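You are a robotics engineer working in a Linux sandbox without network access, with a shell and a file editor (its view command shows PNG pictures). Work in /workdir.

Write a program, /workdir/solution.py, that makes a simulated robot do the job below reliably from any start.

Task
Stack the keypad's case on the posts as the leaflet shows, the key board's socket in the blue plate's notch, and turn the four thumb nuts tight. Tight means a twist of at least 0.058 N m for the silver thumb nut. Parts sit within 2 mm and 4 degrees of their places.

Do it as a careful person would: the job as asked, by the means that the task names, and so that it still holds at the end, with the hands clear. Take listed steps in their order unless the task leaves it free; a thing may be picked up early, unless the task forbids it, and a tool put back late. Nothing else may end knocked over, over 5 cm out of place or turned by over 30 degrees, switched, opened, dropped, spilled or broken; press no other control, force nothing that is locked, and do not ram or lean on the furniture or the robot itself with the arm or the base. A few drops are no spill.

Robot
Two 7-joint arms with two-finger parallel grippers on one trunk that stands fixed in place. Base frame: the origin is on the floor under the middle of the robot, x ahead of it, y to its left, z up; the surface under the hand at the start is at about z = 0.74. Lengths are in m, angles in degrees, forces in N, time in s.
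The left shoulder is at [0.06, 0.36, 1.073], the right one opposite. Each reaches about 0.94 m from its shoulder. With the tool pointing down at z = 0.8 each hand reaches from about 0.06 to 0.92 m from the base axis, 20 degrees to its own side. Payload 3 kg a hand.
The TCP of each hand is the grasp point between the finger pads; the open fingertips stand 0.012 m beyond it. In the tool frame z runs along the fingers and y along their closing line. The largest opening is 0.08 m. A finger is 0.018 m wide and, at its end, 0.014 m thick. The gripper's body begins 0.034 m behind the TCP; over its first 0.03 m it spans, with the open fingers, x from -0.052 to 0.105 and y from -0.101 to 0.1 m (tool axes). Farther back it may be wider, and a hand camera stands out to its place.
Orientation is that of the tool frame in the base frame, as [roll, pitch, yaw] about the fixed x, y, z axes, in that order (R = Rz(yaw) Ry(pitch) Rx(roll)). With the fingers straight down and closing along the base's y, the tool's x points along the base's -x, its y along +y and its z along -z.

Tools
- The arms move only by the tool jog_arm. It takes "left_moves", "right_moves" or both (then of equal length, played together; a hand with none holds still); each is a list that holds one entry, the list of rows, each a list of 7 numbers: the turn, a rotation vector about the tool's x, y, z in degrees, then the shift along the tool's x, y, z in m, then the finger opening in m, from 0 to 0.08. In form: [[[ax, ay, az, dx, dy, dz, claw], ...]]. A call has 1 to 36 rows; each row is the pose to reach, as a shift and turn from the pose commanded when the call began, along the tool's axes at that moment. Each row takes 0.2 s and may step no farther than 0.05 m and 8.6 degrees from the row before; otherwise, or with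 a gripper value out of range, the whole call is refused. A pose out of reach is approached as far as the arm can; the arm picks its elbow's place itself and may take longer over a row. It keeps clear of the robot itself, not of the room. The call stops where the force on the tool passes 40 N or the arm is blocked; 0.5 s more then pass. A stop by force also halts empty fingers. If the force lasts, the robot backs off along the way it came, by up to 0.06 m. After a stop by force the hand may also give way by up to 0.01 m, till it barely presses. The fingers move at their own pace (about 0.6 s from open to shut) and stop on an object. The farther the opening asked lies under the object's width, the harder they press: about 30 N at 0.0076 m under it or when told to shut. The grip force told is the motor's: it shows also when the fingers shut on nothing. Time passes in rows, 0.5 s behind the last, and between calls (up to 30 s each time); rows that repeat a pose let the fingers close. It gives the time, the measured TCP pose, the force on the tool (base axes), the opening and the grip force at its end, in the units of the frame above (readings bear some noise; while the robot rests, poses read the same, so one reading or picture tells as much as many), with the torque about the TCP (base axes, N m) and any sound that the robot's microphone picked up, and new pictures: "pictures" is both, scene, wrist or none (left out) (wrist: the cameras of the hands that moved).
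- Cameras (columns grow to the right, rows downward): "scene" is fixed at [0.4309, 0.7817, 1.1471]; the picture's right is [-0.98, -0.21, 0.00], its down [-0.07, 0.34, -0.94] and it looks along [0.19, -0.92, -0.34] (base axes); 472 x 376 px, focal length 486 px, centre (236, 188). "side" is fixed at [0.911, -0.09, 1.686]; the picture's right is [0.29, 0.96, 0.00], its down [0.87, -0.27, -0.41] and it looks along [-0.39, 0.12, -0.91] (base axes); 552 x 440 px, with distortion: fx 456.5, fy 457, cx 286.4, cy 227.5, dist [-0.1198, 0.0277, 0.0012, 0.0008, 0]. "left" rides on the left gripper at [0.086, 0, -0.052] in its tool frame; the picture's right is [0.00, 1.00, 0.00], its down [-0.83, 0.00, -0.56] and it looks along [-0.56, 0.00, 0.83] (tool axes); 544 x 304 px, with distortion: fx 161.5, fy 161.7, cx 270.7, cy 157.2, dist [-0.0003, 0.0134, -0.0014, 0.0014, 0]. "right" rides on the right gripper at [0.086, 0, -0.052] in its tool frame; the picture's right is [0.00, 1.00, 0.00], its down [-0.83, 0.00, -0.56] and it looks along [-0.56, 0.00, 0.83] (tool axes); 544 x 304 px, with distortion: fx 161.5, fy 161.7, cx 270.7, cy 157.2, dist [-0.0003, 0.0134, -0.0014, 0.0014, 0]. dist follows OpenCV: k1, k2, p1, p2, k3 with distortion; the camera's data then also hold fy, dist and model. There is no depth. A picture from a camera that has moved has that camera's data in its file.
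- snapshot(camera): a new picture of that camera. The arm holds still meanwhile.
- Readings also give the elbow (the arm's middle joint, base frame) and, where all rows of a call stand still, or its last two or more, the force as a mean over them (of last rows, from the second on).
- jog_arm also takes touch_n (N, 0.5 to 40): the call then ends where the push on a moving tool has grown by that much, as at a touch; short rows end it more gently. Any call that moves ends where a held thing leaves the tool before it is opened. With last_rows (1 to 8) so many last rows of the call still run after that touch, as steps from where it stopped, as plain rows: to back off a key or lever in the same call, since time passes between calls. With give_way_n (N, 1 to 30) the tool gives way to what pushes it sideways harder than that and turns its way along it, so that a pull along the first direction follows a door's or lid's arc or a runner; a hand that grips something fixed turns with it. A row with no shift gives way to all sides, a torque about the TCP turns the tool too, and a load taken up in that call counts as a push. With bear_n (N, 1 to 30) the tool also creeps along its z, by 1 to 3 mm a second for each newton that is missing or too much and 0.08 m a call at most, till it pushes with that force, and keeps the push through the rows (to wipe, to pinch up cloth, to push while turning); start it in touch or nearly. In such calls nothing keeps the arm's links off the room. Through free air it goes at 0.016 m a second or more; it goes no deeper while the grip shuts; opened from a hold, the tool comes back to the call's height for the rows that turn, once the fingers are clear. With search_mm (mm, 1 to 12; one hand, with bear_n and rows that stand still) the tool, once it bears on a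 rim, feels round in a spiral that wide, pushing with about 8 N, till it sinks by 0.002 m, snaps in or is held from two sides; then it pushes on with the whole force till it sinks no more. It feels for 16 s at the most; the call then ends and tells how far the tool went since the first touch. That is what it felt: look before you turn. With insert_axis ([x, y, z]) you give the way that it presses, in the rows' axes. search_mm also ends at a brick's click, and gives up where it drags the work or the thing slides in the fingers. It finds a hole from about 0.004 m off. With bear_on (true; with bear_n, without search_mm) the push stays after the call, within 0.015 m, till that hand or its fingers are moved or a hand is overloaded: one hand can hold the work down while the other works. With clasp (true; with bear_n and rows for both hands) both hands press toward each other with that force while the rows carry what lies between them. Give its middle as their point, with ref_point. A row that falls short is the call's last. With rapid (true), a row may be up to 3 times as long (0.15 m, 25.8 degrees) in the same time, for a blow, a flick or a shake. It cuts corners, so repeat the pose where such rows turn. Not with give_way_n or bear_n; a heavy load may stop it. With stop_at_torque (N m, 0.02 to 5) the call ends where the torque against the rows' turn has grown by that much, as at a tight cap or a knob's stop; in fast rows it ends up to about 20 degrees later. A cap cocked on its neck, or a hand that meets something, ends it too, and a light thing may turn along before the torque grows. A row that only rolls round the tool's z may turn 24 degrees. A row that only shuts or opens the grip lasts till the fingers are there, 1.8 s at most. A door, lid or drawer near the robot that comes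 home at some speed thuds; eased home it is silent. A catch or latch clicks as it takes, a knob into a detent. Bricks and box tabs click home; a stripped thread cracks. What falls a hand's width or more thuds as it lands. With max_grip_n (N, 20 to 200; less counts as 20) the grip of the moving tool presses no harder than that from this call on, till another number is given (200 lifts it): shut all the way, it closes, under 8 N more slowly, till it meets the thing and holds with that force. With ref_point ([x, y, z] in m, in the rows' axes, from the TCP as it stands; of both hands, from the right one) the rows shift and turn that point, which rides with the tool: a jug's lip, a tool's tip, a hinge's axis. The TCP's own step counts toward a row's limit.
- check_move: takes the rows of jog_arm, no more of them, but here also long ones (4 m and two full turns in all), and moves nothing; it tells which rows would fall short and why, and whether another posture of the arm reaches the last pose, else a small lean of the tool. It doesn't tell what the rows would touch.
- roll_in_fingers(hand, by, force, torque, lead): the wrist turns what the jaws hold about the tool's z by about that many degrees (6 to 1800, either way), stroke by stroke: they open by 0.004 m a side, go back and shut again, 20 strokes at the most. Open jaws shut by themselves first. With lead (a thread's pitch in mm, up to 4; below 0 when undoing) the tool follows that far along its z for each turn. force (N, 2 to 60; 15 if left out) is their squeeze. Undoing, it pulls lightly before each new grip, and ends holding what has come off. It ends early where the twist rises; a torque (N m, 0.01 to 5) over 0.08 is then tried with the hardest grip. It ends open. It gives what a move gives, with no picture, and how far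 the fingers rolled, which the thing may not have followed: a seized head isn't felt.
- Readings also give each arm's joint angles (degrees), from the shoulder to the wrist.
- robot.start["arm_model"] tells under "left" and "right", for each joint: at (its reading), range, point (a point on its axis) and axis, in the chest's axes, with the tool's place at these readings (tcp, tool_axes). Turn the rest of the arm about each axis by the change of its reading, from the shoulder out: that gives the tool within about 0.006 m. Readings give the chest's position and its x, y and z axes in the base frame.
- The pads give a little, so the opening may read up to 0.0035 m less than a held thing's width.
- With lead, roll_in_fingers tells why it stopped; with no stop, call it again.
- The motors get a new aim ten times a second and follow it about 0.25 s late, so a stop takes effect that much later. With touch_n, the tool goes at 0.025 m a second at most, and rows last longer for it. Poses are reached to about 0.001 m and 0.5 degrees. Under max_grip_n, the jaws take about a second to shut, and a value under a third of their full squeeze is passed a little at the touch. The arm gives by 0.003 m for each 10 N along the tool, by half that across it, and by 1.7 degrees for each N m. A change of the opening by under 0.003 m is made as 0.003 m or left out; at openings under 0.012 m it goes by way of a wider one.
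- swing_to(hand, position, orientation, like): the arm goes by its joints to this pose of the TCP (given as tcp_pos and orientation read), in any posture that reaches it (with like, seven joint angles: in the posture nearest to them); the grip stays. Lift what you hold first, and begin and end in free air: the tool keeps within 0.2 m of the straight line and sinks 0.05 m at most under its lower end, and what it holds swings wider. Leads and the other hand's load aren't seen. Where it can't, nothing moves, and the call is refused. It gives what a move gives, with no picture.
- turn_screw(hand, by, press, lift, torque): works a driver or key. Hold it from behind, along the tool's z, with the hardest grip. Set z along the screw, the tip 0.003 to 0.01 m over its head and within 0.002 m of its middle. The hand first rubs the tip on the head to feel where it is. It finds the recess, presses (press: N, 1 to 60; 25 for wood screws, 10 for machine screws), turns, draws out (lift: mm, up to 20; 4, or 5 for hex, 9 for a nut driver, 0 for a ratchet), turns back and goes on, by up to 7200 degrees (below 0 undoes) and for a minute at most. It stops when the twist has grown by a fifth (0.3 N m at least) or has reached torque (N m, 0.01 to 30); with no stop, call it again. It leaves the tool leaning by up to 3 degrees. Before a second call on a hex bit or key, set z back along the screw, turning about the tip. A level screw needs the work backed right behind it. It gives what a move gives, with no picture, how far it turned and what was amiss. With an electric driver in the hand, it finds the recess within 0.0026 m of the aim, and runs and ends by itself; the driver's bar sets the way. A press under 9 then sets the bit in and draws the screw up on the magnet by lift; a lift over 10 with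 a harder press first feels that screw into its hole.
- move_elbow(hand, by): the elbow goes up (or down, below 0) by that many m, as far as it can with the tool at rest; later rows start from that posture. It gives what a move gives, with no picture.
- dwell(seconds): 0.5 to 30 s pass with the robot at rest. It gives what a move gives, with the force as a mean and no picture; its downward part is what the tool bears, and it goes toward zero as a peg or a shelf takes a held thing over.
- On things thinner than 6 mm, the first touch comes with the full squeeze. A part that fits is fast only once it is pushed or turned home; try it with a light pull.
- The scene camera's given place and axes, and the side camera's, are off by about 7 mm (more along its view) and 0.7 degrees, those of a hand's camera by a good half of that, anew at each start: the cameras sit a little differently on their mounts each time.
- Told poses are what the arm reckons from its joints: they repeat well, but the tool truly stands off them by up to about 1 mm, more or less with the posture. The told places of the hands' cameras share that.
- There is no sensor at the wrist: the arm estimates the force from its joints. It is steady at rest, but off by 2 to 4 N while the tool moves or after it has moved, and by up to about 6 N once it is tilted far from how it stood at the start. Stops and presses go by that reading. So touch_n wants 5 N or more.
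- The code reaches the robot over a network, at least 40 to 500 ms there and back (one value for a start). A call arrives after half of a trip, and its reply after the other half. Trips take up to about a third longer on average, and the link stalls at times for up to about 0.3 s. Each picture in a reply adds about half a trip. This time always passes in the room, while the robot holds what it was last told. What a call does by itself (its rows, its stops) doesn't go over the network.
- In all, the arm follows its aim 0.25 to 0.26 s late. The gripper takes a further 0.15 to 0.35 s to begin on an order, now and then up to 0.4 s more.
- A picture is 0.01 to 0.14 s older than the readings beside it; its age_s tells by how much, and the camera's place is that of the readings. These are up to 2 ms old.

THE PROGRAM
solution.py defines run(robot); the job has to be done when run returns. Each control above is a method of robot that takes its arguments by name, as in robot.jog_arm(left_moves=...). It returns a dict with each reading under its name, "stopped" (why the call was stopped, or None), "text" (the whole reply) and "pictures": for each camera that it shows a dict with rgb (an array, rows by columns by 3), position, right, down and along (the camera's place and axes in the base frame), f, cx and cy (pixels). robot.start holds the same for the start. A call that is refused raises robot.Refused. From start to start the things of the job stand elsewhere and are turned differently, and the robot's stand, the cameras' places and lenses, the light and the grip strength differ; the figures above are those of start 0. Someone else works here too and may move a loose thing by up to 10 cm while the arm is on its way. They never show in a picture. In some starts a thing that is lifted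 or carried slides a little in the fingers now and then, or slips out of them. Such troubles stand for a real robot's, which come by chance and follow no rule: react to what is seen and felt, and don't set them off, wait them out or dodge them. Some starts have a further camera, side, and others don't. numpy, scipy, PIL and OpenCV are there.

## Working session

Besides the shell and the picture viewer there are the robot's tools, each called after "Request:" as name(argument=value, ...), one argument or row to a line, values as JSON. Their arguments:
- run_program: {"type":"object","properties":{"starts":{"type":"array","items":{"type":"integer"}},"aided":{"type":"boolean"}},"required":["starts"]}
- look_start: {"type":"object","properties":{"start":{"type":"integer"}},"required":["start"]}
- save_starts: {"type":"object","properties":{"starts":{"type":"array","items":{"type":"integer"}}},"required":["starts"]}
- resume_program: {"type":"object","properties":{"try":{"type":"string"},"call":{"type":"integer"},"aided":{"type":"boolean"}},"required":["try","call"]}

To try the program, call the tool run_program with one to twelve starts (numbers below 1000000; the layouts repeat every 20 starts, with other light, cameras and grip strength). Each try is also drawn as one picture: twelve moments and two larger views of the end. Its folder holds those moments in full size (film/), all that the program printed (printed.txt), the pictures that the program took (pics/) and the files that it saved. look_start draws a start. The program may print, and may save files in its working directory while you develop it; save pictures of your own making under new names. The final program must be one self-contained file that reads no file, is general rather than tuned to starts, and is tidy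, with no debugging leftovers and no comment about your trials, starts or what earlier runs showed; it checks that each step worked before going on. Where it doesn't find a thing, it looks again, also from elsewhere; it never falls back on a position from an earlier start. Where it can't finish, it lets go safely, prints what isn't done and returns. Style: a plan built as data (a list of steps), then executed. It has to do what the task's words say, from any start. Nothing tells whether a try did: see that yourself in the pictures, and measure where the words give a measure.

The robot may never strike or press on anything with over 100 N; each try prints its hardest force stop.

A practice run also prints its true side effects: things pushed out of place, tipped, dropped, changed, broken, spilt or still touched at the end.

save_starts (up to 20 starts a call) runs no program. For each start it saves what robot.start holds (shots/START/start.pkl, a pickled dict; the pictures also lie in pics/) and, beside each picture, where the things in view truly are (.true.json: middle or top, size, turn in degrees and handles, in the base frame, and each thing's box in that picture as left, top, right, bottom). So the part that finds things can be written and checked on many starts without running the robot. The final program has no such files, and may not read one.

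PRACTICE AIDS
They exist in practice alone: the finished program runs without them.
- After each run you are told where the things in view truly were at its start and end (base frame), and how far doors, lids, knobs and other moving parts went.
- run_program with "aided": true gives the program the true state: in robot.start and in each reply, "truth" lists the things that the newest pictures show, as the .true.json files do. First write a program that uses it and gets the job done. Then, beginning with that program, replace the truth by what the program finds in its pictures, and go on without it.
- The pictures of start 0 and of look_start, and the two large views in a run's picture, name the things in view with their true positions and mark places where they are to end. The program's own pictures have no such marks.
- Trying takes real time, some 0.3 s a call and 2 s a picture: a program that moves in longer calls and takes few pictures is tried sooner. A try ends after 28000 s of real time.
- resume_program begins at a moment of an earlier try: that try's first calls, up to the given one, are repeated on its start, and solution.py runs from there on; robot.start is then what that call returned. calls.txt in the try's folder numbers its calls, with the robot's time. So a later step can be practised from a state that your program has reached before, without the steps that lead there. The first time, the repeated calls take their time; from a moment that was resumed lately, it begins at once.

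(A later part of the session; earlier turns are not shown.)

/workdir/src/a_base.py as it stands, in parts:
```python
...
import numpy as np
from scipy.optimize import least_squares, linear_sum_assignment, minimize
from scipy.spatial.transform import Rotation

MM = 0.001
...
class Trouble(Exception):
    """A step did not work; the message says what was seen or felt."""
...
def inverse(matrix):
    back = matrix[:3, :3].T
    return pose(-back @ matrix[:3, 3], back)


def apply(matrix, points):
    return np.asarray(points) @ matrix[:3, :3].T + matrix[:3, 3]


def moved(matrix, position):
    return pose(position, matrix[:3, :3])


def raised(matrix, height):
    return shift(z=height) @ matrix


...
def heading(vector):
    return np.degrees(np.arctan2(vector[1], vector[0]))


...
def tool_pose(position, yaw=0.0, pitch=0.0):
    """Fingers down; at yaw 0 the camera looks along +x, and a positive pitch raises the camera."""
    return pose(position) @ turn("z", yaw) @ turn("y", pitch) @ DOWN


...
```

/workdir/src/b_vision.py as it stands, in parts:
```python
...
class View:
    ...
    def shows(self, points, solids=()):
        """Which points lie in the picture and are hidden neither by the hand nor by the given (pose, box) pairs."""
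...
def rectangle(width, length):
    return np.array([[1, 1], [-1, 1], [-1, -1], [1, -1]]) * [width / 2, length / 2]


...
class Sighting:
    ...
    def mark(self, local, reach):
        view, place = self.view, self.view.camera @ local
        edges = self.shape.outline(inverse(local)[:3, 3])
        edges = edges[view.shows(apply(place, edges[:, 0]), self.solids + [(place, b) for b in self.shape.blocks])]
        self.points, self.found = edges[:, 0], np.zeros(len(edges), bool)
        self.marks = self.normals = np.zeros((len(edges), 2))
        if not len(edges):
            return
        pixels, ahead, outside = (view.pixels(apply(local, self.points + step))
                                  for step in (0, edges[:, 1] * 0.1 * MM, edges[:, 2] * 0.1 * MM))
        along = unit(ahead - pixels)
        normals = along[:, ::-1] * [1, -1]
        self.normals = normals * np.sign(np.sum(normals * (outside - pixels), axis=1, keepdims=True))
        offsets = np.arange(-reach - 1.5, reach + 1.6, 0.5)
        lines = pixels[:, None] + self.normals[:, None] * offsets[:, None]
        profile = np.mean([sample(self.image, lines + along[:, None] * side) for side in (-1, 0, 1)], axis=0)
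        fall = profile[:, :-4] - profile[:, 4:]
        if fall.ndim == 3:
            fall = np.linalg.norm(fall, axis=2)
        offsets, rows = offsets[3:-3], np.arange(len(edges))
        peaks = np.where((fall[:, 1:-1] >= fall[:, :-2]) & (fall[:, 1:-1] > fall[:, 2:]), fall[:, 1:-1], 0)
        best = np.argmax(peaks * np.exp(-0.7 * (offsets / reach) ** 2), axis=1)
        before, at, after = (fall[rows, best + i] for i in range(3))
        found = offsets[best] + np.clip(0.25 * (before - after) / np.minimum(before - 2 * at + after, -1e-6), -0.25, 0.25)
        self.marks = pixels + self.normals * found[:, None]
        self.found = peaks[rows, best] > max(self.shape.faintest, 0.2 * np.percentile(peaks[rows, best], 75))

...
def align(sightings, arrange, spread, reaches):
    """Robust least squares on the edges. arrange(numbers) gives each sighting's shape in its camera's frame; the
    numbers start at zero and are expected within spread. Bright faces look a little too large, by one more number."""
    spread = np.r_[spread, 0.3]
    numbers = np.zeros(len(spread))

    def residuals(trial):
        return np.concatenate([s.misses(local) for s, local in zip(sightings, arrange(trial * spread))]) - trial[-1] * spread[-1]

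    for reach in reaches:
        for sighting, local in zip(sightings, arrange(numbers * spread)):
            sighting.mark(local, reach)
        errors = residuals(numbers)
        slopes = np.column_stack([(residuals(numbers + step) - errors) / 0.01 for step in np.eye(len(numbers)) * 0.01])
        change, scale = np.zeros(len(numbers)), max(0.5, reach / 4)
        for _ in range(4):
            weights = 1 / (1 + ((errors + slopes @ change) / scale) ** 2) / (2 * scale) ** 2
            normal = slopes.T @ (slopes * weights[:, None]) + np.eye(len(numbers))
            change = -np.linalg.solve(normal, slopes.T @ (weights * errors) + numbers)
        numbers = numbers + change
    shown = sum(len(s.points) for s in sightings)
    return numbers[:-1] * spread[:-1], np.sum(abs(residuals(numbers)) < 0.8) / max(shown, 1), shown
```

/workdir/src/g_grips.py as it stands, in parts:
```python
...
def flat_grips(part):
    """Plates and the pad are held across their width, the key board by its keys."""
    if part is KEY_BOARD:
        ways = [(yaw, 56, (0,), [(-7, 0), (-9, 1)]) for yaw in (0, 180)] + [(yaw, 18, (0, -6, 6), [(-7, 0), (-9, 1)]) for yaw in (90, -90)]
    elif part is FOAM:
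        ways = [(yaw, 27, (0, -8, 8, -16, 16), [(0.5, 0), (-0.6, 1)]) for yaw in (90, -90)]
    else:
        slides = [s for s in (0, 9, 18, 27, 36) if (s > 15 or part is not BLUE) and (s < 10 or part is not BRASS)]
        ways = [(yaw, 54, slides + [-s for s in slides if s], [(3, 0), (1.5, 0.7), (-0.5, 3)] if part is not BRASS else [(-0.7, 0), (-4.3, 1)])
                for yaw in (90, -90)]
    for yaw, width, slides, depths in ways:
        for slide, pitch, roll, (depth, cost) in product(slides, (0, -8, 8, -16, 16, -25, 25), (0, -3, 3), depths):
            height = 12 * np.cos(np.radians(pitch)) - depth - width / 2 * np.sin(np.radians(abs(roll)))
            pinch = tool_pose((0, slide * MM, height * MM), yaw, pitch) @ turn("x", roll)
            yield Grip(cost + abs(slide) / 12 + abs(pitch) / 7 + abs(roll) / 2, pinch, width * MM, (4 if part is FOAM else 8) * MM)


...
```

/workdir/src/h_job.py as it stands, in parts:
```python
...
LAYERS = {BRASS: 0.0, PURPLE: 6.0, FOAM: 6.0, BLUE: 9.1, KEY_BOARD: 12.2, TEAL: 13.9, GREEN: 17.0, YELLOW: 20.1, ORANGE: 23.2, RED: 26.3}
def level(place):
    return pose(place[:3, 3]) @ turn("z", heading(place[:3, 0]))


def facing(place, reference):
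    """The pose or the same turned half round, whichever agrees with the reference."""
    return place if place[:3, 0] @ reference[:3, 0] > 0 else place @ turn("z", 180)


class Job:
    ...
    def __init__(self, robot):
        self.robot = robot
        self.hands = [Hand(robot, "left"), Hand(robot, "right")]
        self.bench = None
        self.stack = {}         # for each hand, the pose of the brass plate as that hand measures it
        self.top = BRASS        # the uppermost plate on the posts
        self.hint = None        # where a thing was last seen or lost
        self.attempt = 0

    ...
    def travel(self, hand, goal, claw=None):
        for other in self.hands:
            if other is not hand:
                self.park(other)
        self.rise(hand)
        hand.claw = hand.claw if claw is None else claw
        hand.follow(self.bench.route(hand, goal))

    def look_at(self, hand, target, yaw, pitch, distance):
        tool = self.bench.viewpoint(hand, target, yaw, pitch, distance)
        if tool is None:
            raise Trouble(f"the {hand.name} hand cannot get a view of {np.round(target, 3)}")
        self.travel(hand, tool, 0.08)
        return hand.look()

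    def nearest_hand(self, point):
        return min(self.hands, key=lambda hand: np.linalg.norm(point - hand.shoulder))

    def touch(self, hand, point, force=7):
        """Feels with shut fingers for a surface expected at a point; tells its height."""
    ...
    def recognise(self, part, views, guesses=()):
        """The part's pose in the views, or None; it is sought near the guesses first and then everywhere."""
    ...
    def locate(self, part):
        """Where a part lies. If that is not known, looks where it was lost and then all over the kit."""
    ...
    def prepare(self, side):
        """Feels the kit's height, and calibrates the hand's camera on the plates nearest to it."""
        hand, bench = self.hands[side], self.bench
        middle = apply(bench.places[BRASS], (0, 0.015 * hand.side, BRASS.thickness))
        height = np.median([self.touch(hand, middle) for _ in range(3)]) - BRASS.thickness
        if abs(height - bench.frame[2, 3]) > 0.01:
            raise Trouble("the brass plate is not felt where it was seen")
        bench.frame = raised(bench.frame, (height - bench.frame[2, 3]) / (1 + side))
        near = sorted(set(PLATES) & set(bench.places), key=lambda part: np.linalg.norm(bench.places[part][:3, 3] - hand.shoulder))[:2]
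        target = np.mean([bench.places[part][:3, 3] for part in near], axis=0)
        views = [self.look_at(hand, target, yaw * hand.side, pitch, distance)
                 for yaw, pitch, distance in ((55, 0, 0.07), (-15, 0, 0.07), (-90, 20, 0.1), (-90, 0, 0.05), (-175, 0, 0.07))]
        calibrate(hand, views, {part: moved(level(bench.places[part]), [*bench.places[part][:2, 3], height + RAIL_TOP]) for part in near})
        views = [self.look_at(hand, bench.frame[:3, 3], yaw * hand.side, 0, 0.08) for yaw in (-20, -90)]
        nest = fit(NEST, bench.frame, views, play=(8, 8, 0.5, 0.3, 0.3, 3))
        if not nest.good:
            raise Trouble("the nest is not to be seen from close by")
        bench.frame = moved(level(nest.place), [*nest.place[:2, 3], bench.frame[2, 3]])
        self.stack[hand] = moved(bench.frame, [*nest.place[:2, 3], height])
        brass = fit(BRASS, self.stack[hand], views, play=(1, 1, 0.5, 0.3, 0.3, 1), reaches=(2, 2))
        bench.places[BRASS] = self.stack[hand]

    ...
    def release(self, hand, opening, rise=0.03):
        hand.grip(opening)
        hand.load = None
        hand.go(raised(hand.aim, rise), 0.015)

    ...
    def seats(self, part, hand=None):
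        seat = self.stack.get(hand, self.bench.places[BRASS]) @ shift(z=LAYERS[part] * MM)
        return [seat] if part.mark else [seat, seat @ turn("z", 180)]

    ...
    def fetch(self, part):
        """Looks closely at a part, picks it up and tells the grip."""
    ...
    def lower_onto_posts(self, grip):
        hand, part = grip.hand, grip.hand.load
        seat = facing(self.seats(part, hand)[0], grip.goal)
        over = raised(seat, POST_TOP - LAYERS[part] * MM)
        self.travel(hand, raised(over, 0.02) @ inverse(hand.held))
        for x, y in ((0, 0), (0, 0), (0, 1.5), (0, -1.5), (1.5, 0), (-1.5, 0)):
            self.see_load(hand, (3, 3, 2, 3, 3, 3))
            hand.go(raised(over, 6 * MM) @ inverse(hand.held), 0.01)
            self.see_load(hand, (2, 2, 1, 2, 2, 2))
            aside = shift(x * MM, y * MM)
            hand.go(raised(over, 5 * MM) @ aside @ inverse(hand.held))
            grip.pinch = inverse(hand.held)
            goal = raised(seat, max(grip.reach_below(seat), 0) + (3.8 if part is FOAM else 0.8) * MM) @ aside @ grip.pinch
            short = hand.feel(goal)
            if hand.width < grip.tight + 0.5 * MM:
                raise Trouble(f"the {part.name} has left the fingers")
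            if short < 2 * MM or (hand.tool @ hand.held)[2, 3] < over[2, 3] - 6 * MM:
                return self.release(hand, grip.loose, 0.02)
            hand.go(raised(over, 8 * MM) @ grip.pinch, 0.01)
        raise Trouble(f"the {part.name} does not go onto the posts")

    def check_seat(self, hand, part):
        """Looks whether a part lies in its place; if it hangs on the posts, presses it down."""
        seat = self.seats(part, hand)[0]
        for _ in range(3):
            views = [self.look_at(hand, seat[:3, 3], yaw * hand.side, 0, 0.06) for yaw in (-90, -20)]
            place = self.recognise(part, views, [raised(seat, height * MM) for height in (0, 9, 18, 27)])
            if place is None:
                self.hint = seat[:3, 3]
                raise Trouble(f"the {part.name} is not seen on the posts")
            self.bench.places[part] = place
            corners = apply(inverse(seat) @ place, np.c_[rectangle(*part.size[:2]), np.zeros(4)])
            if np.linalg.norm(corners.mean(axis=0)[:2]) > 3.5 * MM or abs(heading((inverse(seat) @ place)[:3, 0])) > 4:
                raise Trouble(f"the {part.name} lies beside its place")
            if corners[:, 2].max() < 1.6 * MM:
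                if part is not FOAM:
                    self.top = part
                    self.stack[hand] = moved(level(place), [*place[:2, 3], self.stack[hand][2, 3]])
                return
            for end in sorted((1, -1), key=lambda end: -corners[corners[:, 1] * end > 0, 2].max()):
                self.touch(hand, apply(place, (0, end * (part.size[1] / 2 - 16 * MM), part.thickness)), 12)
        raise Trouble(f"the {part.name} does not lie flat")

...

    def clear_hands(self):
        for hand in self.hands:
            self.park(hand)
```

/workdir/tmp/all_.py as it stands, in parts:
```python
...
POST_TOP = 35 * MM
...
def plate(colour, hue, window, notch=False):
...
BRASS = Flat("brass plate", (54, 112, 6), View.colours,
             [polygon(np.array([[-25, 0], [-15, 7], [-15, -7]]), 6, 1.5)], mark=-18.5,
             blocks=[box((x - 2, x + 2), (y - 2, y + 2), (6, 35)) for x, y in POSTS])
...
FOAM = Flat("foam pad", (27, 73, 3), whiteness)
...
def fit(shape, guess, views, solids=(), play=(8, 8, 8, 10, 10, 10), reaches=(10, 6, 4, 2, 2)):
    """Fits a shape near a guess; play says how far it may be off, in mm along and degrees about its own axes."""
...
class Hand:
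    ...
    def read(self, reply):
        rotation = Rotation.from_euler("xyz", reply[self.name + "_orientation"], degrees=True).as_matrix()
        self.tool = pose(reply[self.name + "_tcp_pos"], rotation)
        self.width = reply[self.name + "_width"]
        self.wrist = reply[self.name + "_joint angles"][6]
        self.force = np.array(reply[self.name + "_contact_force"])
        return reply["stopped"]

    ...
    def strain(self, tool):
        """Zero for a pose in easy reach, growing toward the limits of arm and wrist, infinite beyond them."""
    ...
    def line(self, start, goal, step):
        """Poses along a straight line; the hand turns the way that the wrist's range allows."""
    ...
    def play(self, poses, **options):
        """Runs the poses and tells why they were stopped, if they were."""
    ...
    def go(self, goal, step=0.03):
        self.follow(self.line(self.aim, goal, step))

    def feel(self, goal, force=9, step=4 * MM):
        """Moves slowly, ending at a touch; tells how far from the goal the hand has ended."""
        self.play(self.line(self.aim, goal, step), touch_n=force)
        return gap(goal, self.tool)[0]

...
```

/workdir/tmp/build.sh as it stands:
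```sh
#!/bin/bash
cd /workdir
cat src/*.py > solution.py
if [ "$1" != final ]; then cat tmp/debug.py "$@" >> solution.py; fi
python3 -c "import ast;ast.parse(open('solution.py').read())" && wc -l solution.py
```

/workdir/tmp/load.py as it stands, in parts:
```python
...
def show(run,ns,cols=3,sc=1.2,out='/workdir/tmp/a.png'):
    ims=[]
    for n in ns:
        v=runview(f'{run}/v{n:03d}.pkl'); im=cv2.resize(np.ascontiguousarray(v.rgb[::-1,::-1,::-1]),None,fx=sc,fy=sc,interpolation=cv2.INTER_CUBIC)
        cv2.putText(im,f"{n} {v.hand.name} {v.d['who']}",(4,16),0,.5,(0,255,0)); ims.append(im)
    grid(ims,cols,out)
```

```bash
cd /workdir && cat runs/014_start39/log.txt | cut -c1-260; ls runs/014_start39
```

```text
[22s cpu9 v2]   stopped: stopped in row 9 (left hand): the force on the tool changed by as much as was asked; the commanded pose now lies on the row's line, as far along as the tool got
[23s cpu9 v2] touch left 756.6 expected 756.0
[25s cpu9 v2]   stopped: stopped in row 5 (left hand): the force on the tool changed by as much as was asked; the commanded pose now lies on the row's line, as far along as the tool got
[26s cpu9 v2] touch left 756.4 expected 756.0
[28s cpu9 v2]   stopped: stopped in row 4 (left hand): the force on the tool changed by as much as was asked; the commanded pose now lies on the row's line, as far along as the tool got
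[29s cpu9 v2] touch left 756.3 expected 756.0
[48s cpu9 v7] calibrate left [1.29 5.7  5.16] [-0.52 -0.24  0.06]
[57s cpu10 v9] fit nest [616.65  -1.11 749.81] yaw -0.2 tilt 0.1 sup 0.99 n 216
[57s cpu10 v9] fit brass plate [616.82  -1.64 750.81] yaw -0.3 tilt 0.4 sup 0.83 n 263
[69s cpu10 v9] touch right 755.7 expected 756.4
[72s cpu10 v9] touch right 755.6 expected 756.4
[75s cpu10 v9] touch right 755.6 expected 756.4
[94s cpu10 v14] calibrate right [-0.39  1.05 -2.74] [-0.14  0.4  -0.1 ]
[103s cpu10 v16] fit nest [618.99   0.13 749.29] yaw 0.8 tilt 0.2 sup 0.92 n 216
[103s cpu10 v16] fit brass plate [619.6    0.73 749.69] yaw 0.9 tilt 0.1 sup 0.79 n 262
[132s cpu11 v24] recognise purple plate [617.65 229.31 756.98] yaw -0.3 tilt 0.1 true [618. 231. 758.] 0.0 0
[132s cpu22 v24] recognise blue plate [ 702.12 -229.71  755.79] yaw 1.0 tilt 0.5 true [ 702. -231.  758.] 0.0 0
[132s cpu23 v24] recognise teal plate [ 535.73 -231.58  755.38] yaw 1.1 tilt 2.3 true [ 534. -231.  758.] 0.0 0
[132s cpu23 v24] recognise green plate [701.37 229.04 756.8 ] yaw -0.2 tilt 0.4 true [702. 231. 758.] 0.0 0
[132s cpu24 v24] recognise yellow plate [700.16 -89.06 757.97] yaw 0.3 tilt 0.5 true [702. -89. 758.] 0.0 0
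[132s cpu24 v24] recognise orange plate [533.76 229.29 756.89] yaw -0.1 tilt 0.6 true [534. 231. 758.] 0.0 0
[132s cpu24 v24] recognise red plate [ 618.45 -230.98  756.92] yaw 0.9 tilt 1.1 true [ 618. -231.  758.] 0.0 0
[132s cpu34 v24] recognise key board [700.18  87.74 758.1 ] yaw -0.7 tilt 0.7 true [702.  89. 768.] 0.0 0
[132s cpu37 v24] recognise foam pad [533.08 103.   757.94] yaw -0.2 tilt 1.1 true [534. 104. 758.] 0.0 0
[170s cpu38 v26] recognise purple plate [617.06 229.45 757.34] yaw -0.2 tilt 0.3 true [618. 231. 758.] 0.0 0
[172s cpu39 v27] fit purple plate [617.14 229.89 757.74] yaw -0.3 tilt 0.3 sup 0.96 n 222
[176s cpu39 v27] pick purple plate left width 52.9 at [617.14 229.89 757.74] yaw -0.3 tilt 0.3 pinch [0. 0. 9.] yaw/lean (np.float64(269.9), array([0. , 0.1, 0. ]))
[182s cpu39 v28] fit purple plate [616.13  -0.88 806.28] yaw -0.3 tilt 0.2 sup 0.70 n 199
[182s cpu39 v28] see_load held [-0.15 -0.04  9.16] [-126.98 -127.42    0.16] -> [616.34  -1.   806.64] yaw -0.3 tilt 0.2 true [617.   0. 807.] 0.0 0
[184s cpu39 v29] fit purple plate [616.25  -0.77 791.57] yaw -0.3 tilt 0.4 sup 0.78 n 199
[184s cpu39 v29] see_load held [-0.06 -0.12  9.01] [126.93 127.43  -0.3 ] -> [616.38  -1.   791.89] yaw -0.3 tilt 0.4 true [617.   0. 792.] 0.0 0
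[195s cpu39 v31] recognise purple plate [616.2   -1.84 757.  ] yaw -0.3 tilt 0.5 true [617.  -1. 758.] 0.0 0
[207s cpu46 v33] recognise foam pad [532.94 102.63 757.45] yaw -0.2 tilt 0.3 true [534. 104. 758.] 0.0 0
[212s cpu48 v34] fit foam pad [532.51 102.46 757.31] yaw -0.3 tilt 0.4 sup 1.00 n 74
[216s cpu48 v34]   stopped: stopped in row 4 (left hand): the held thing left the tool; the commanded pose is now the measured one
Trouble, trying to stack the foam pad: the fingers closed to 21.1 mm at the foam pad
[227s cpu49 v36] recognise foam pad [536.1  101.55 758.88] yaw 7.2 tilt 1.1 true [537. 103. 758.] 7.0 0
[241s cpu56 v38] recognise foam pad [536.26 101.38 757.27] yaw 7.1 tilt 0.1 true [537. 103. 758.] 7.0 0
[246s cpu59 v39] fit foam pad [536.26 100.69 757.21] yaw 7.1 tilt 0.3 sup 1.00 n 74
[251s cpu59 v39] pick foam pad left width 24.1 at [536.26 100.69 757.21] yaw 7.1 tilt 0.3 pinch [ 0.    8.   10.33] yaw/lean (np.float64(-82.18362230026662), array([-15.26,  -5.05,   0.  ]))
[256s cpu59 v40] fit foam pad [615.75  -2.89 803.96] yaw -0.6 tilt 2.6 sup 0.63 n 38
[256s cpu59 v40] see_load held [-19.5   -0.23  18.26] [-116.15 -117.97   17.68] -> [617.08 -18.   803.47] yaw -0.4 tilt 2.8 true [618.   0. 807.] 1.0 2
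[258s cpu59 v41] fit foam pad [616.09  -2.41 790.1 ] yaw -0.1 tilt 0.5 sup 0.75 n 36
[258s cpu59 v41] see_load held [-19.79  -0.26  18.71] [-116.9  -118.15   17.27] -> [616.38  -2.28 790.58] yaw -0.1 tilt 0.4 true [617.  16. 794.] 1.0 2
[270s cpu60 v43] recognise foam pad [616.39  -1.47 758.21] yaw -0.0 tilt 3.1 true [618.  16. 760.] 0.0 3
[278s cpu60 v43] touch left 761.5 expected 762.3
[285s cpu60 v43] touch left 759.8 expected 760.1
[291s cpu60 v45] recognise foam pad [616.54  -1.42 757.95] yaw 0.1 tilt 3.4 true [618.  15. 760.] 0.0 3
[300s cpu60 v45] touch left 761.6 expected 762.1
[307s cpu60 v45] touch left 759.6 expected 759.8
[312s cpu60 v47] recognise foam pad [616.55  -1.43 757.89] yaw 0.1 tilt 3.4 true [618.  15. 760.] 0.0 3
[321s cpu60 v47] touch left 761.8 expected 762.0
[328s cpu60 v47] touch left 759.6 expected 759.7
Trouble, trying to stack the foam pad: the foam pad does not lie flat
Trouble, trying to stack the foam pad: there is no clear grip on the foam pad
Trouble, trying to stack the foam pad: there is no clear grip on the foam pad
Trouble, trying to stack the foam pad: there is no clear grip on the foam pad
Trouble, trying to stack the foam pad: there is no clear grip on the foam pad
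Trouble, trying to stack the foam pad: there is no clear grip on the foam pad
Not done: stack the foam pad; stack the blue plate; stack the key board; stack the teal plate; stack the green plate; stack the yellow plate; stack the orange plate; stack the red plate
calls.txt
film
film.png
log.txt
pics
printed.txt
solution.py
v001.pkl
v002.pkl
v003.pkl
v004.pkl
v005.pkl
v006.pkl
v007.pkl
v008.pkl
v009.pkl
v010.pkl
v011.pkl
v012.pkl
v013.pkl
v014.pkl
v015.pkl
v016.pkl
v017.pkl
v018.pkl
v019.pkl
v020.pkl
v021.pkl
v022.pkl
v023.pkl
v024.pkl
v025.pkl
v026.pkl
v027.pkl
v028.pkl
v029.pkl
v030.pkl
v031.pkl
v032.pkl
v033.pkl
v034.pkl
v035.pkl
v036.pkl
v037.pkl
v038.pkl
v039.pkl
v040.pkl
v041.pkl
v042.pkl
v043.pkl
v044.pkl
v045.pkl
v046.pkl
v047.pkl
```

```bash
cd /workdir/tmp && python3 -c "
from load import *
show('../runs/014_start39',[34,36,39,40,41,43],cols=2,sc=1.6)
"
```

```text
(no output)
```

View /workdir/tmp/a.png

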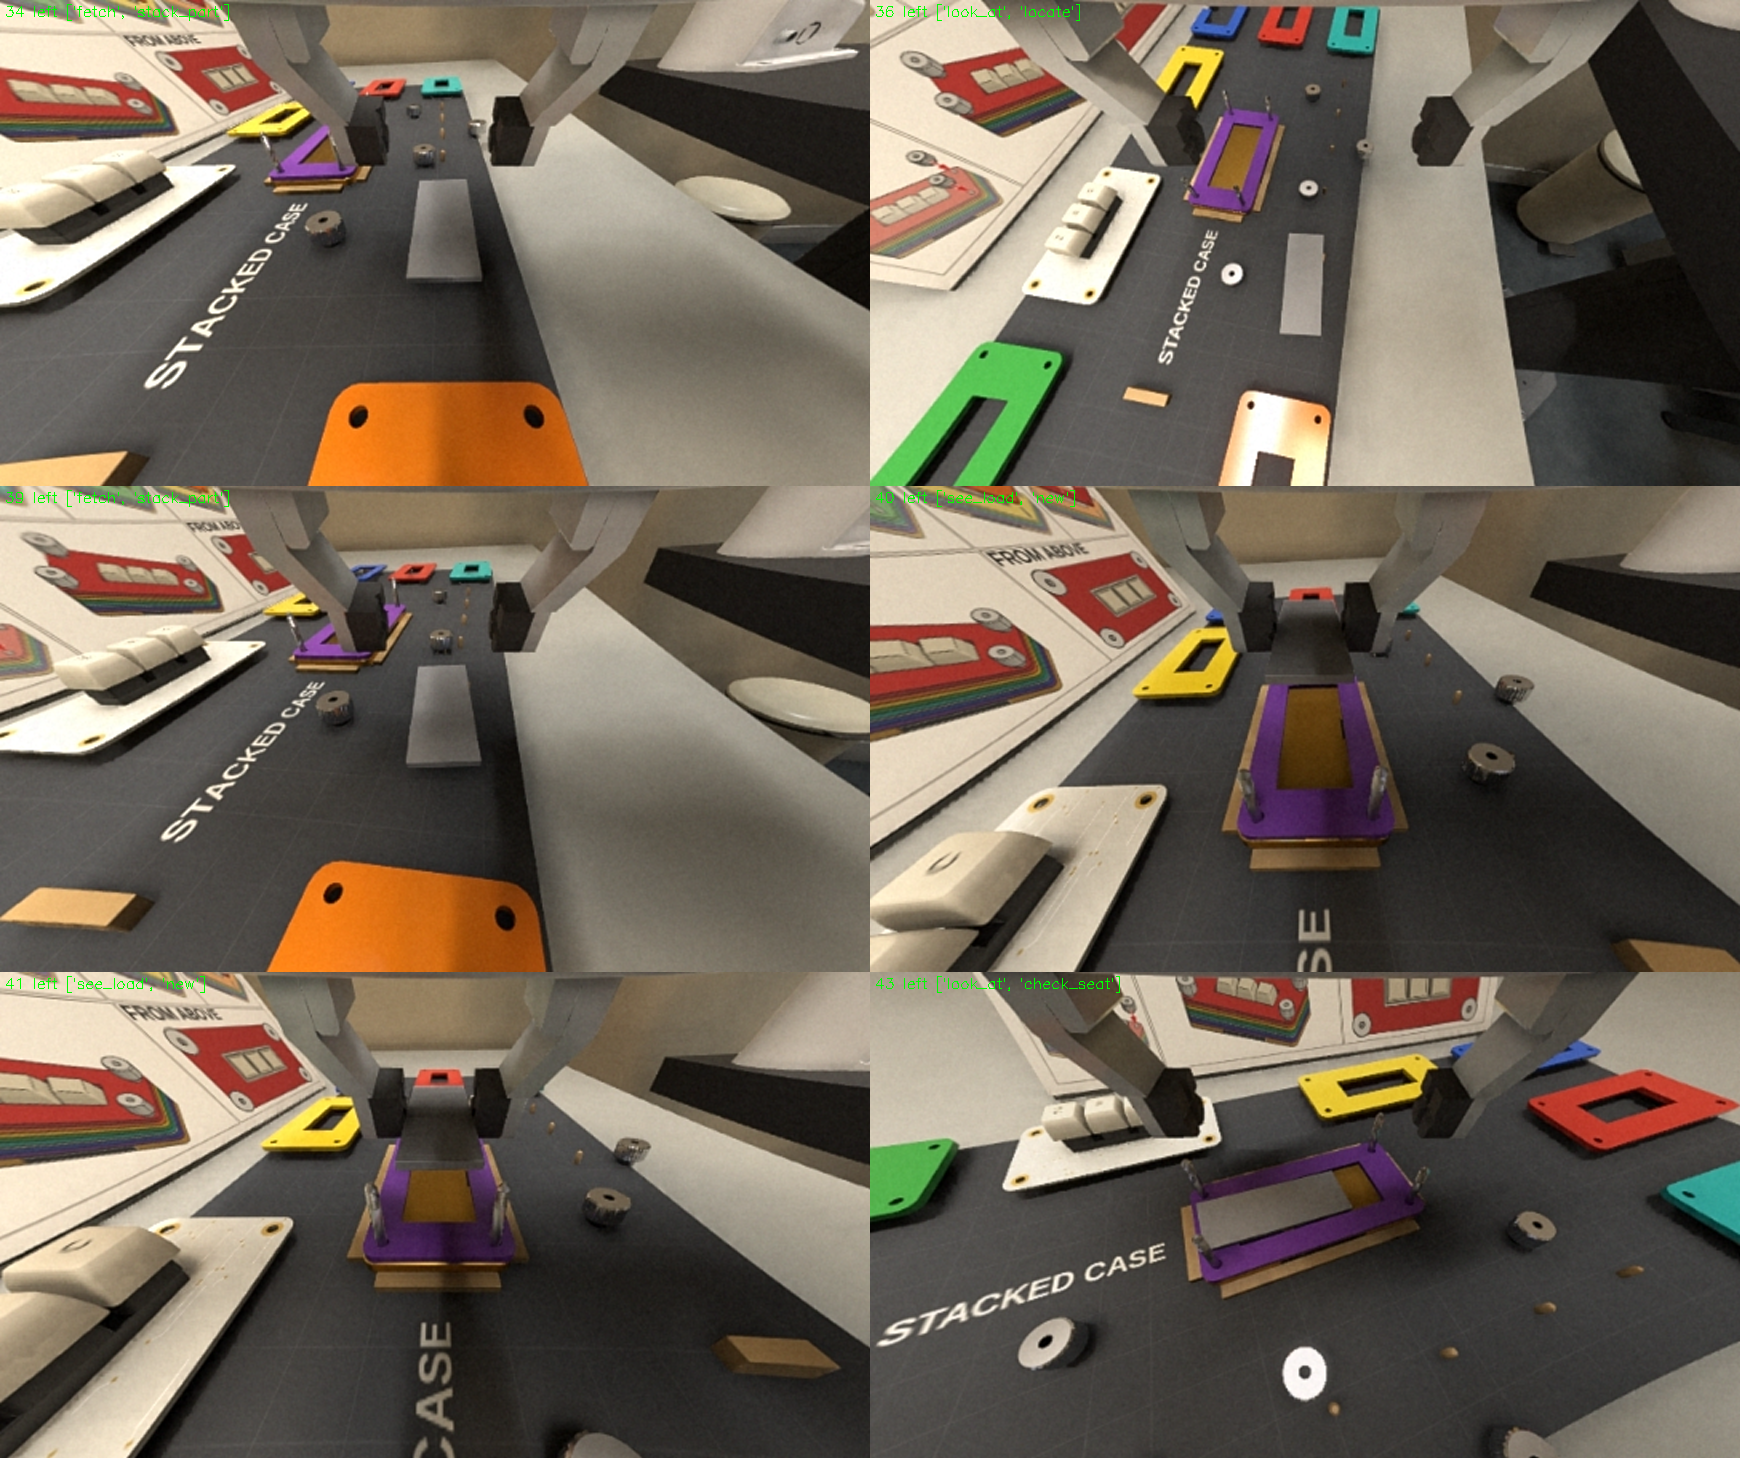

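```bash
cd /workdir && python3 - <<'E'
import re
def sub(f,a,b,n=1):
    s=open(f).read(); assert s.count(a)>=1,(f,a); open(f,'w').write(s.replace(a,b,n))
sub('src/a_base.py',"from scipy.optimize import least_squares, linear_sum_assignment, minimize\n","")
sub('src/b_vision.py',"self.points, self.found = edges[:, 0], np.zeros(len(edges), bool)","self.points, self.sides, self.found = edges[:, 0], edges[:, 2], np.zeros(len(edges), bool)")
sub('src/b_vision.py','''    shown = sum(len(s.points) for s in sightings)
    return numbers[:-1] * spread[:-1], np.sum(abs(residuals(numbers)) < 0.8) / max(shown, 1), shown''',
'''    facing = np.concatenate([s.sides[:, :2] for s in sightings]) ** 2
    agreed = facing[np.concatenate([s.found for s in sightings])][abs(residuals(numbers)) < 0.8]
    return numbers[:-1] * spread[:-1], np.sqrt(np.prod(agreed.sum(axis=0) / (facing.sum(axis=0) + 0.1))), len(facing)''')
sub('src/b_vision.py','''Bright faces look a little too large, by one more number."""''','''Bright faces look a little too large, by one more number.
    Tells the numbers, the share of the outline that is borne out both across and along, and how much of it shows."""''')
sub('src/b_vision.py','facing = np.concatenate','sides = np.concatenate')
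sub('src/b_vision.py','agreed = facing[','agreed = sides[')
sub('src/b_vision.py','(facing.sum(axis=0) + 0.1))), len(facing)','(sides.sum(axis=0) + 0.1))), len(sides)')
sub('src/g_grips.py',"[(0.5, 0), (-0.6, 1)]","[(1.8, 0), (-0.6, 2)]")
sub('src/h_job.py',"over = raised(seat, POST_TOP - LAYERS[part] * MM)","over = raised(seat, 5 * MM if part is FOAM else POST_TOP - LAYERS[part] * MM)")
s=open('src/h_job.py').read()
a=s.index('    def check_seat'); b=s.index('    def clear_hands')
s=s[:a]+'''    def misfit(self, part, place, hand=None):
        """How far a part is from its seat: aside in m, turned in degrees, and the heights of its two ends in m."""
        local = facing(inverse(self.seats(part, hand)[0]) @ place, np.eye(4))
        heights = apply(local, np.c_[rectangle(*part.size[:2]), np.zeros(4)])[:, 2]
        return np.linalg.norm(local[:2, 3]), abs(heading(local[:3, 0])), {1: heights[:2].max(), -1: heights[2:].max()}

    def square_pad(self, hand, place):
        """Gathers the pad into the window, along and then across, with the fingertips just above the plate."""
        seat = self.seats(FOAM, hand)[0]
        middle = moved(seat, [*place[:2, 3], seat[2, 3]])
        for yaw, size, start in ((0, FOAM.size[1], middle), (90, FOAM.size[0], seat)):
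            pinch = min((tool_pose((0, 0, 16 * MM), yaw + way) for way in (0, 180)), key=lambda pinch: hand.strain(seat @ pinch))
            self.travel(hand, raised(start @ pinch, 0.03), min(0.08, size + 0.026))
            hand.go(raised(start @ pinch, 0.012))
            if hand.feel(start @ pinch) < 2 * MM:
                hand.play(hand.line(hand.aim, seat @ pinch, 3 * MM), touch_n=9)
                hand.grip(size)
            self.release(hand, hand.claw + 5 * MM)

    def check_seat(self, hand, part):
        """Looks whether a part lies in its place; squares the pad up, and presses down a plate that hangs on the posts."""
        seat = self.seats(part, hand)[0]
        for _ in range(3):
            views = [self.look_at(hand, seat[:3, 3], yaw * hand.side, 0, 0.06) for yaw in (-90, -20)]
            place = self.recognise(part, views, [raised(seat, height * MM) for height in (0, 9, 18, 27)])
            if place is None:
                self.hint = seat[:3, 3]
                raise Trouble(f"the {part.name} is not seen on the posts")
            self.bench.places[part] = place
            aside, turned, heights = self.misfit(part, place, hand)
            if aside < 2.5 * MM and turned < 3 and max(heights.values()) < 1.6 * MM:
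                if part is not FOAM:
                    self.stack[hand] = moved(level(place), [*place[:2, 3], self.stack[hand][2, 3]])
                return
            if part is FOAM and aside < 0.025 and turned < 25:
                self.square_pad(hand, place)
            elif aside < 3.5 * MM and turned < 4:
                for end in sorted(heights, key=lambda end: -heights[end]):
                    self.touch(hand, apply(place, (0, end * 0.043, part.thickness)), 12)
            else:
                break
        raise Trouble(f"the {part.name} does not lie in its place")

    def stack_part(self, part):
        place = self.locate(part)
        aside, turned, heights = self.misfit(part, place)
        hand = self.nearest_hand(place[:3, 3])
        if not (aside < 0.025 and turned < 25 if part is FOAM else aside < 4 * MM and max(heights.values()) < 3 * MM):
            grip = self.fetch(part)
            self.lower_onto_posts(grip)
            hand = grip.hand
        self.check_seat(hand, part)

'''+s[b:]
s=s.replace("        self.top = BRASS        # the uppermost plate on the posts\n","")
s=s.replace("        brass = fit(BRASS, self.stack[hand], views, play=(1, 1, 0.5, 0.3, 0.3, 1), reaches=(2, 2))\n","")
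open('src/h_job.py','w').write(s)
E
sed -i 's/if reply\[.stopped.\] and (.as was asked. not in reply\[.stopped.\] or _S\[.n.\]<3)/if reply["stopped"] and "as was asked" not in reply["stopped"]/' tmp/debug.py; grep -n "as was asked" tmp/debug.py; tmp/build.sh
```

```text
24:    if reply["stopped"] and "as was asked" not in reply["stopped"]: log('  stopped:', reply['stopped'][:330])
1136 solution.py
```

Request:
run_program(
  starts=[39,23,30,26],
  aided=true,
)

```text
start 39: the program ran to its end; ended at 623 s after 366 calls; force stops 1, the hardest at 40 N; side effects: none; picture: runs/015_start39/film.png
truly, at the start (base frame, m): purple case plate middle [0.618, 0.231, 0.758], turned -90.0 degrees; blue case plate middle [0.702, -0.231, 0.758], turned -90.0 degrees; white key board middle [0.702, 0.089, 0.768], turned -90.0 degrees; teal case plate middle [0.534, -0.231, 0.758], turned -90.0 degrees; green case plate middle [0.702, 0.231, 0.758], turned -90.0 degrees; yellow case plate middle [0.702, -0.089, 0.758], turned -90.0 degrees; orange case plate middle [0.534, 0.231, 0.758], turned -90.0 degrees; red case plate middle [0.618, -0.231, 0.758], turned -90.0 degrees; grey foam pad middle [0.534, 0.104, 0.758], turned -90.0 degrees; silver thumb nut middle [0.588, 0.108, 0.756], turned -105.0 degrees; silver thumb nut middle [0.547, 0.026, 0.756], turned -56.0 degrees; silver thumb nut middle [0.504, -0.029, 0.756], turned 86.0 degrees; silver thumb nut middle [0.564, -0.096, 0.756], turned -132.0 degrees; brass bottom plate middle [0.618, 0.0, 0.767], turned -90.0 degrees; black kit board middle [0.618, 0.0, 0.749], turned -90.0 degrees; green plug middle [0.584, 0.585, 0.745], turned -90.0 degrees
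truly, at the end (base frame, m): purple case plate middle [0.617, 0.0, 0.758], turned -90.0 degrees; blue case plate middle [0.618, 0.0, 0.761], turned -90.0 degrees; white key board middle [0.617, 0.0, 0.773], turned -90.0 degrees; teal case plate middle [0.617, 0.0, 0.766], turned -90.0 degrees; green case plate middle [0.617, -0.001, 0.769], turned -90.0 degrees; yellow case plate middle [0.618, -0.001, 0.772], turned -90.0 degrees; orange case plate middle [0.617, -0.001, 0.775], turned -90.0 degrees; red case plate middle [0.618, 0.0, 0.778], turned -90.0 degrees; grey foam pad middle [0.617, -0.001, 0.758], turned -90.0 degrees; silver thumb nut middle [0.588, 0.108, 0.756], turned -105.0 degrees; silver thumb nut middle [0.547, 0.026, 0.756], turned -56.0 degrees; silver thumb nut middle [0.504, -0.029, 0.756], turned 85.0 degrees; silver thumb nut middle [0.564, -0.096, 0.756], turned -132.0 degrees; green cable middle [0.488, 0.635, 0.743]; green plug middle [0.584, 0.585, 0.745], turned -90.0 degrees; green plug middle [0.584, 0.685, 0.745], turned -90.0 degrees
Done: the case is stacked and its four nuts are tight.

start 23: the program ran to its end; ended at 1151 s after 592 calls; force stops 1, the hardest at 40 N; side effects: none; picture: runs/015_start23/film.png
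truly, at the start (base frame, m): purple case plate middle [0.718, 0.331, 0.758], turned -90.0 degrees; blue case plate middle [0.802, -0.131, 0.758], turned -90.0 degrees; white key board middle [0.758, 0.214, 0.765], turned 178.0 degrees; teal case plate middle [0.634, -0.131, 0.758], turned -90.0 degrees; green case plate middle [0.802, 0.331, 0.758], turned -90.0 degrees; yellow case plate middle [0.802, 0.011, 0.758], turned -90.0 degrees; orange case plate middle [0.634, 0.331, 0.758], turned -90.0 degrees; red case plate middle [0.718, -0.131, 0.758], turned -90.0 degrees; grey foam pad middle [0.634, 0.204, 0.758], turned -90.0 degrees; silver thumb nut middle [0.67, 0.186, 0.756], turned -101.0 degrees; silver thumb nut middle [0.658, 0.07, 0.756], turned -111.0 degrees; silver thumb nut middle [0.672, -0.008, 0.756], turned 100.0 degrees; silver thumb nut middle [0.586, 0.218, 0.748], turned 85.0 degrees; brass bottom plate middle [0.718, 0.1, 0.767], turned -90.0 degrees; black kit board middle [0.718, 0.1, 0.749], turned -90.0 degrees
truly, at the end (base frame, m): purple case plate middle [0.718, 0.099, 0.758], turned -90.0 degrees; blue case plate middle [0.717, 0.1, 0.761], turned -90.0 degrees; white key board middle [0.718, 0.099, 0.773], turned -90.0 degrees; teal case plate middle [0.718, 0.099, 0.766], turned -90.0 degrees; green case plate middle [0.718, 0.099, 0.769], turned -91.0 degrees; yellow case plate middle [0.718, 0.099, 0.772], turned -90.0 degrees; orange case plate middle [0.718, 0.1, 0.775], turned -90.0 degrees; red case plate middle [0.718, 0.099, 0.778], turned -90.0 degrees; grey foam pad middle [0.718, 0.098, 0.758], turned -90.0 degrees; silver thumb nut middle [0.67, 0.186, 0.756], turned -102.0 degrees; silver thumb nut middle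 [0.658, 0.07, 0.756], turned -111.0 degrees; silver thumb nut middle [0.672, -0.008, 0.756], turned 100.0 degrees; silver thumb nut middle [0.586, 0.218, 0.748], turned 85.0 degrees; green cable middle [0.588, 0.735, 0.743]
Trouble, trying to stack the foam pad: the fingers met something on their way down round the foam pad
Trouble, trying to stack the foam pad: the fingers met something on their way down round the foam pad
Trouble, trying to stack the foam pad: the foam pad does not lie in its place
Trouble, trying to stack the foam pad: the foam pad does not lie in its place
Trouble, trying to stack the yellow plate: the fingers met something on their way down round the yellow plate
Trouble, trying to stack the yellow plate: the yellow plate does not go onto the posts
Done: the case is stacked and its four nuts are tight.

start 30: the program ran to its end; ended at 273 s after 176 calls; force stops 0; side effects: none; picture: runs/015_start30/film.png
truly, at the start (base frame, m): purple case plate middle [0.718, 0.231, 0.758], turned -90.0 degrees; blue case plate middle [0.802, -0.231, 0.758], turned -90.0 degrees; white key board middle [0.843, 0.106, 0.759], turned 96.0 degrees; teal case plate middle [0.634, -0.231, 0.758], turned -90.0 degrees; green case plate middle [0.802, 0.231, 0.758], turned -90.0 degrees; yellow case plate middle [0.802, -0.089, 0.758], turned -90.0 degrees; orange case plate middle [0.634, 0.231, 0.758], turned -90.0 degrees; red case plate middle [0.718, -0.231, 0.758], turned -90.0 degrees; grey foam pad middle [0.634, 0.104, 0.758], turned -90.0 degrees; silver thumb nut middle [0.699, 0.095, 0.756], turned 120.0 degrees; silver thumb nut middle [0.634, -0.028, 0.756], turned -90.0 degrees; silver thumb nut middle [0.577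, -0.015, 0.746], turned 122.0 degrees; silver thumb nut middle [0.82, 0.01, 0.756], turned -139.0 degrees; brass bottom plate middle [0.718, 0.0, 0.767], turned -90.0 degrees; black kit board middle [0.718, 0.0, 0.749], turned -90.0 degrees
truly, at the end (base frame, m): purple case plate middle [0.718, 0.0, 0.758], turned -90.0 degrees; blue case plate middle [0.718, 0.001, 0.761], turned -90.0 degrees; white key board middle [0.843, 0.106, 0.759], turned 96.0 degrees; teal case plate middle [0.634, -0.231, 0.758], turned -90.0 degrees; green case plate middle [0.802, 0.231, 0.758], turned -90.0 degrees; yellow case plate middle [0.802, -0.089, 0.758], turned -90.0 degrees; orange case plate middle [0.634, 0.231, 0.758], turned -90.0 degrees; red case plate middle [0.718, -0.231, 0.758], turned -90.0 degrees; grey foam pad middle [0.718, -0.001, 0.758], turned -90.0 degrees; silver thumb nut middle [0.699, 0.095, 0.756], turned 120.0 degrees; silver thumb nut middle [0.634, -0.028, 0.756], turned -90.0 degrees; silver thumb nut middle [0.577, -0.015, 0.746], turned 122.0 degrees; silver thumb nut middle [0.82, 0.01, 0.756], turned -139.0 degrees; brass bottom plate middle [0.718, 0.001, 0.767], turned -90.0 degrees; black kit board middle [0.718, 0.0, 0.749], turned -90.0 degrees; leaflet middle [0.989, 0.014, 0.873], turned -90.0 degrees
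Trouble, trying to stack the key board: there is no clear grip on the key board
Trouble, trying to stack the key board: there is no clear grip on the key board
Trouble, trying to stack the key board: there is no clear grip on the key board
Trouble, trying to stack the key board: there is no clear grip on the key board
Trouble, trying to stack the key board: there is no clear grip on the key board
Trouble, trying to stack the key board: there is no clear grip on the key board
Trouble, trying to stack the key board: there is no clear grip on the key board
Not done: stack the key board; stack the teal plate; stack the green plate; stack the yellow plate; stack the orange plate; stack the red plate

start 26: the program ran to its end; ended at 579 s after 382 calls; force stops 0; side effects: none; picture: runs/015_start26/film.png
truly, at the start (base frame, m): purple case plate middle [0.568, 0.231, 0.758], turned -90.0 degrees; blue case plate middle [0.652, -0.231, 0.758], turned -90.0 degrees; white key board middle [0.652, 0.089, 0.768], turned -90.0 degrees; teal case plate middle [0.484, -0.231, 0.758], turned -90.0 degrees; green case plate middle [0.652, 0.231, 0.758], turned -90.0 degrees; yellow case plate middle [0.652, -0.089, 0.758], turned -90.0 degrees; orange case plate middle [0.484, 0.231, 0.758], turned -90.0 degrees; red case plate middle [0.568, -0.231, 0.758], turned -90.0 degrees; grey foam pad middle [0.484, 0.104, 0.758], turned -90.0 degrees; silver thumb nut middle [0.512, -0.046, 0.756], turned 77.0 degrees; silver thumb nut middle [0.545, 0.089, 0.756], turned 13.0 degrees; silver thumb nut middle [0.546, -0.133, 0.756], turned -85.0 degrees; silver thumb nut middle [0.553, -0.098, 0.756], turned 18.0 degrees; leaflet middle [0.823,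 -0.057, 0.873], turned -96.0 degrees; brass bottom plate middle [0.568, 0.0, 0.767], turned -90.0 degrees; black kit board middle [0.568, 0.0, 0.749], turned -90.0 degrees
truly, at the end (base frame, m): purple case plate middle [0.568, 0.001, 0.758], turned -90.0 degrees; blue case plate middle [0.568, 0.001, 0.761], turned -90.0 degrees; white key board middle [0.568, 0.001, 0.773], turned -91.0 degrees; teal case plate middle [0.568, 0.0, 0.766], turned -90.0 degrees; green case plate middle [0.568, 0.001, 0.769], turned -91.0 degrees; yellow case plate middle [0.568, 0.0, 0.772], turned -90.0 degrees; orange case plate middle [0.568, 0.001, 0.775], turned -91.0 degrees; red case plate middle [0.568, 0.0, 0.778], turned -90.0 degrees; grey foam pad middle [0.567, 0.0, 0.758], turned -91.0 degrees; silver thumb nut middle [0.512, -0.046, 0.756], turned 77.0 degrees; silver thumb nut middle [0.545, 0.089, 0.756], turned 13.0 degrees; silver thumb nut middle [0.546, -0.133, 0.756], turned -85.0 degrees; silver thumb nut middle [0.553, -0.098, 0.756], turned 18.0 degrees; green cable middle [0.438, 0.635, 0.743]; second keyboard half middle [0.648, 0.637, 0.761], turned -90.0 degrees
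Trouble, trying to stack the foam pad: the foam pad is not seen in the fingers
Done: the case is stacked and its four nuts are tight.
```

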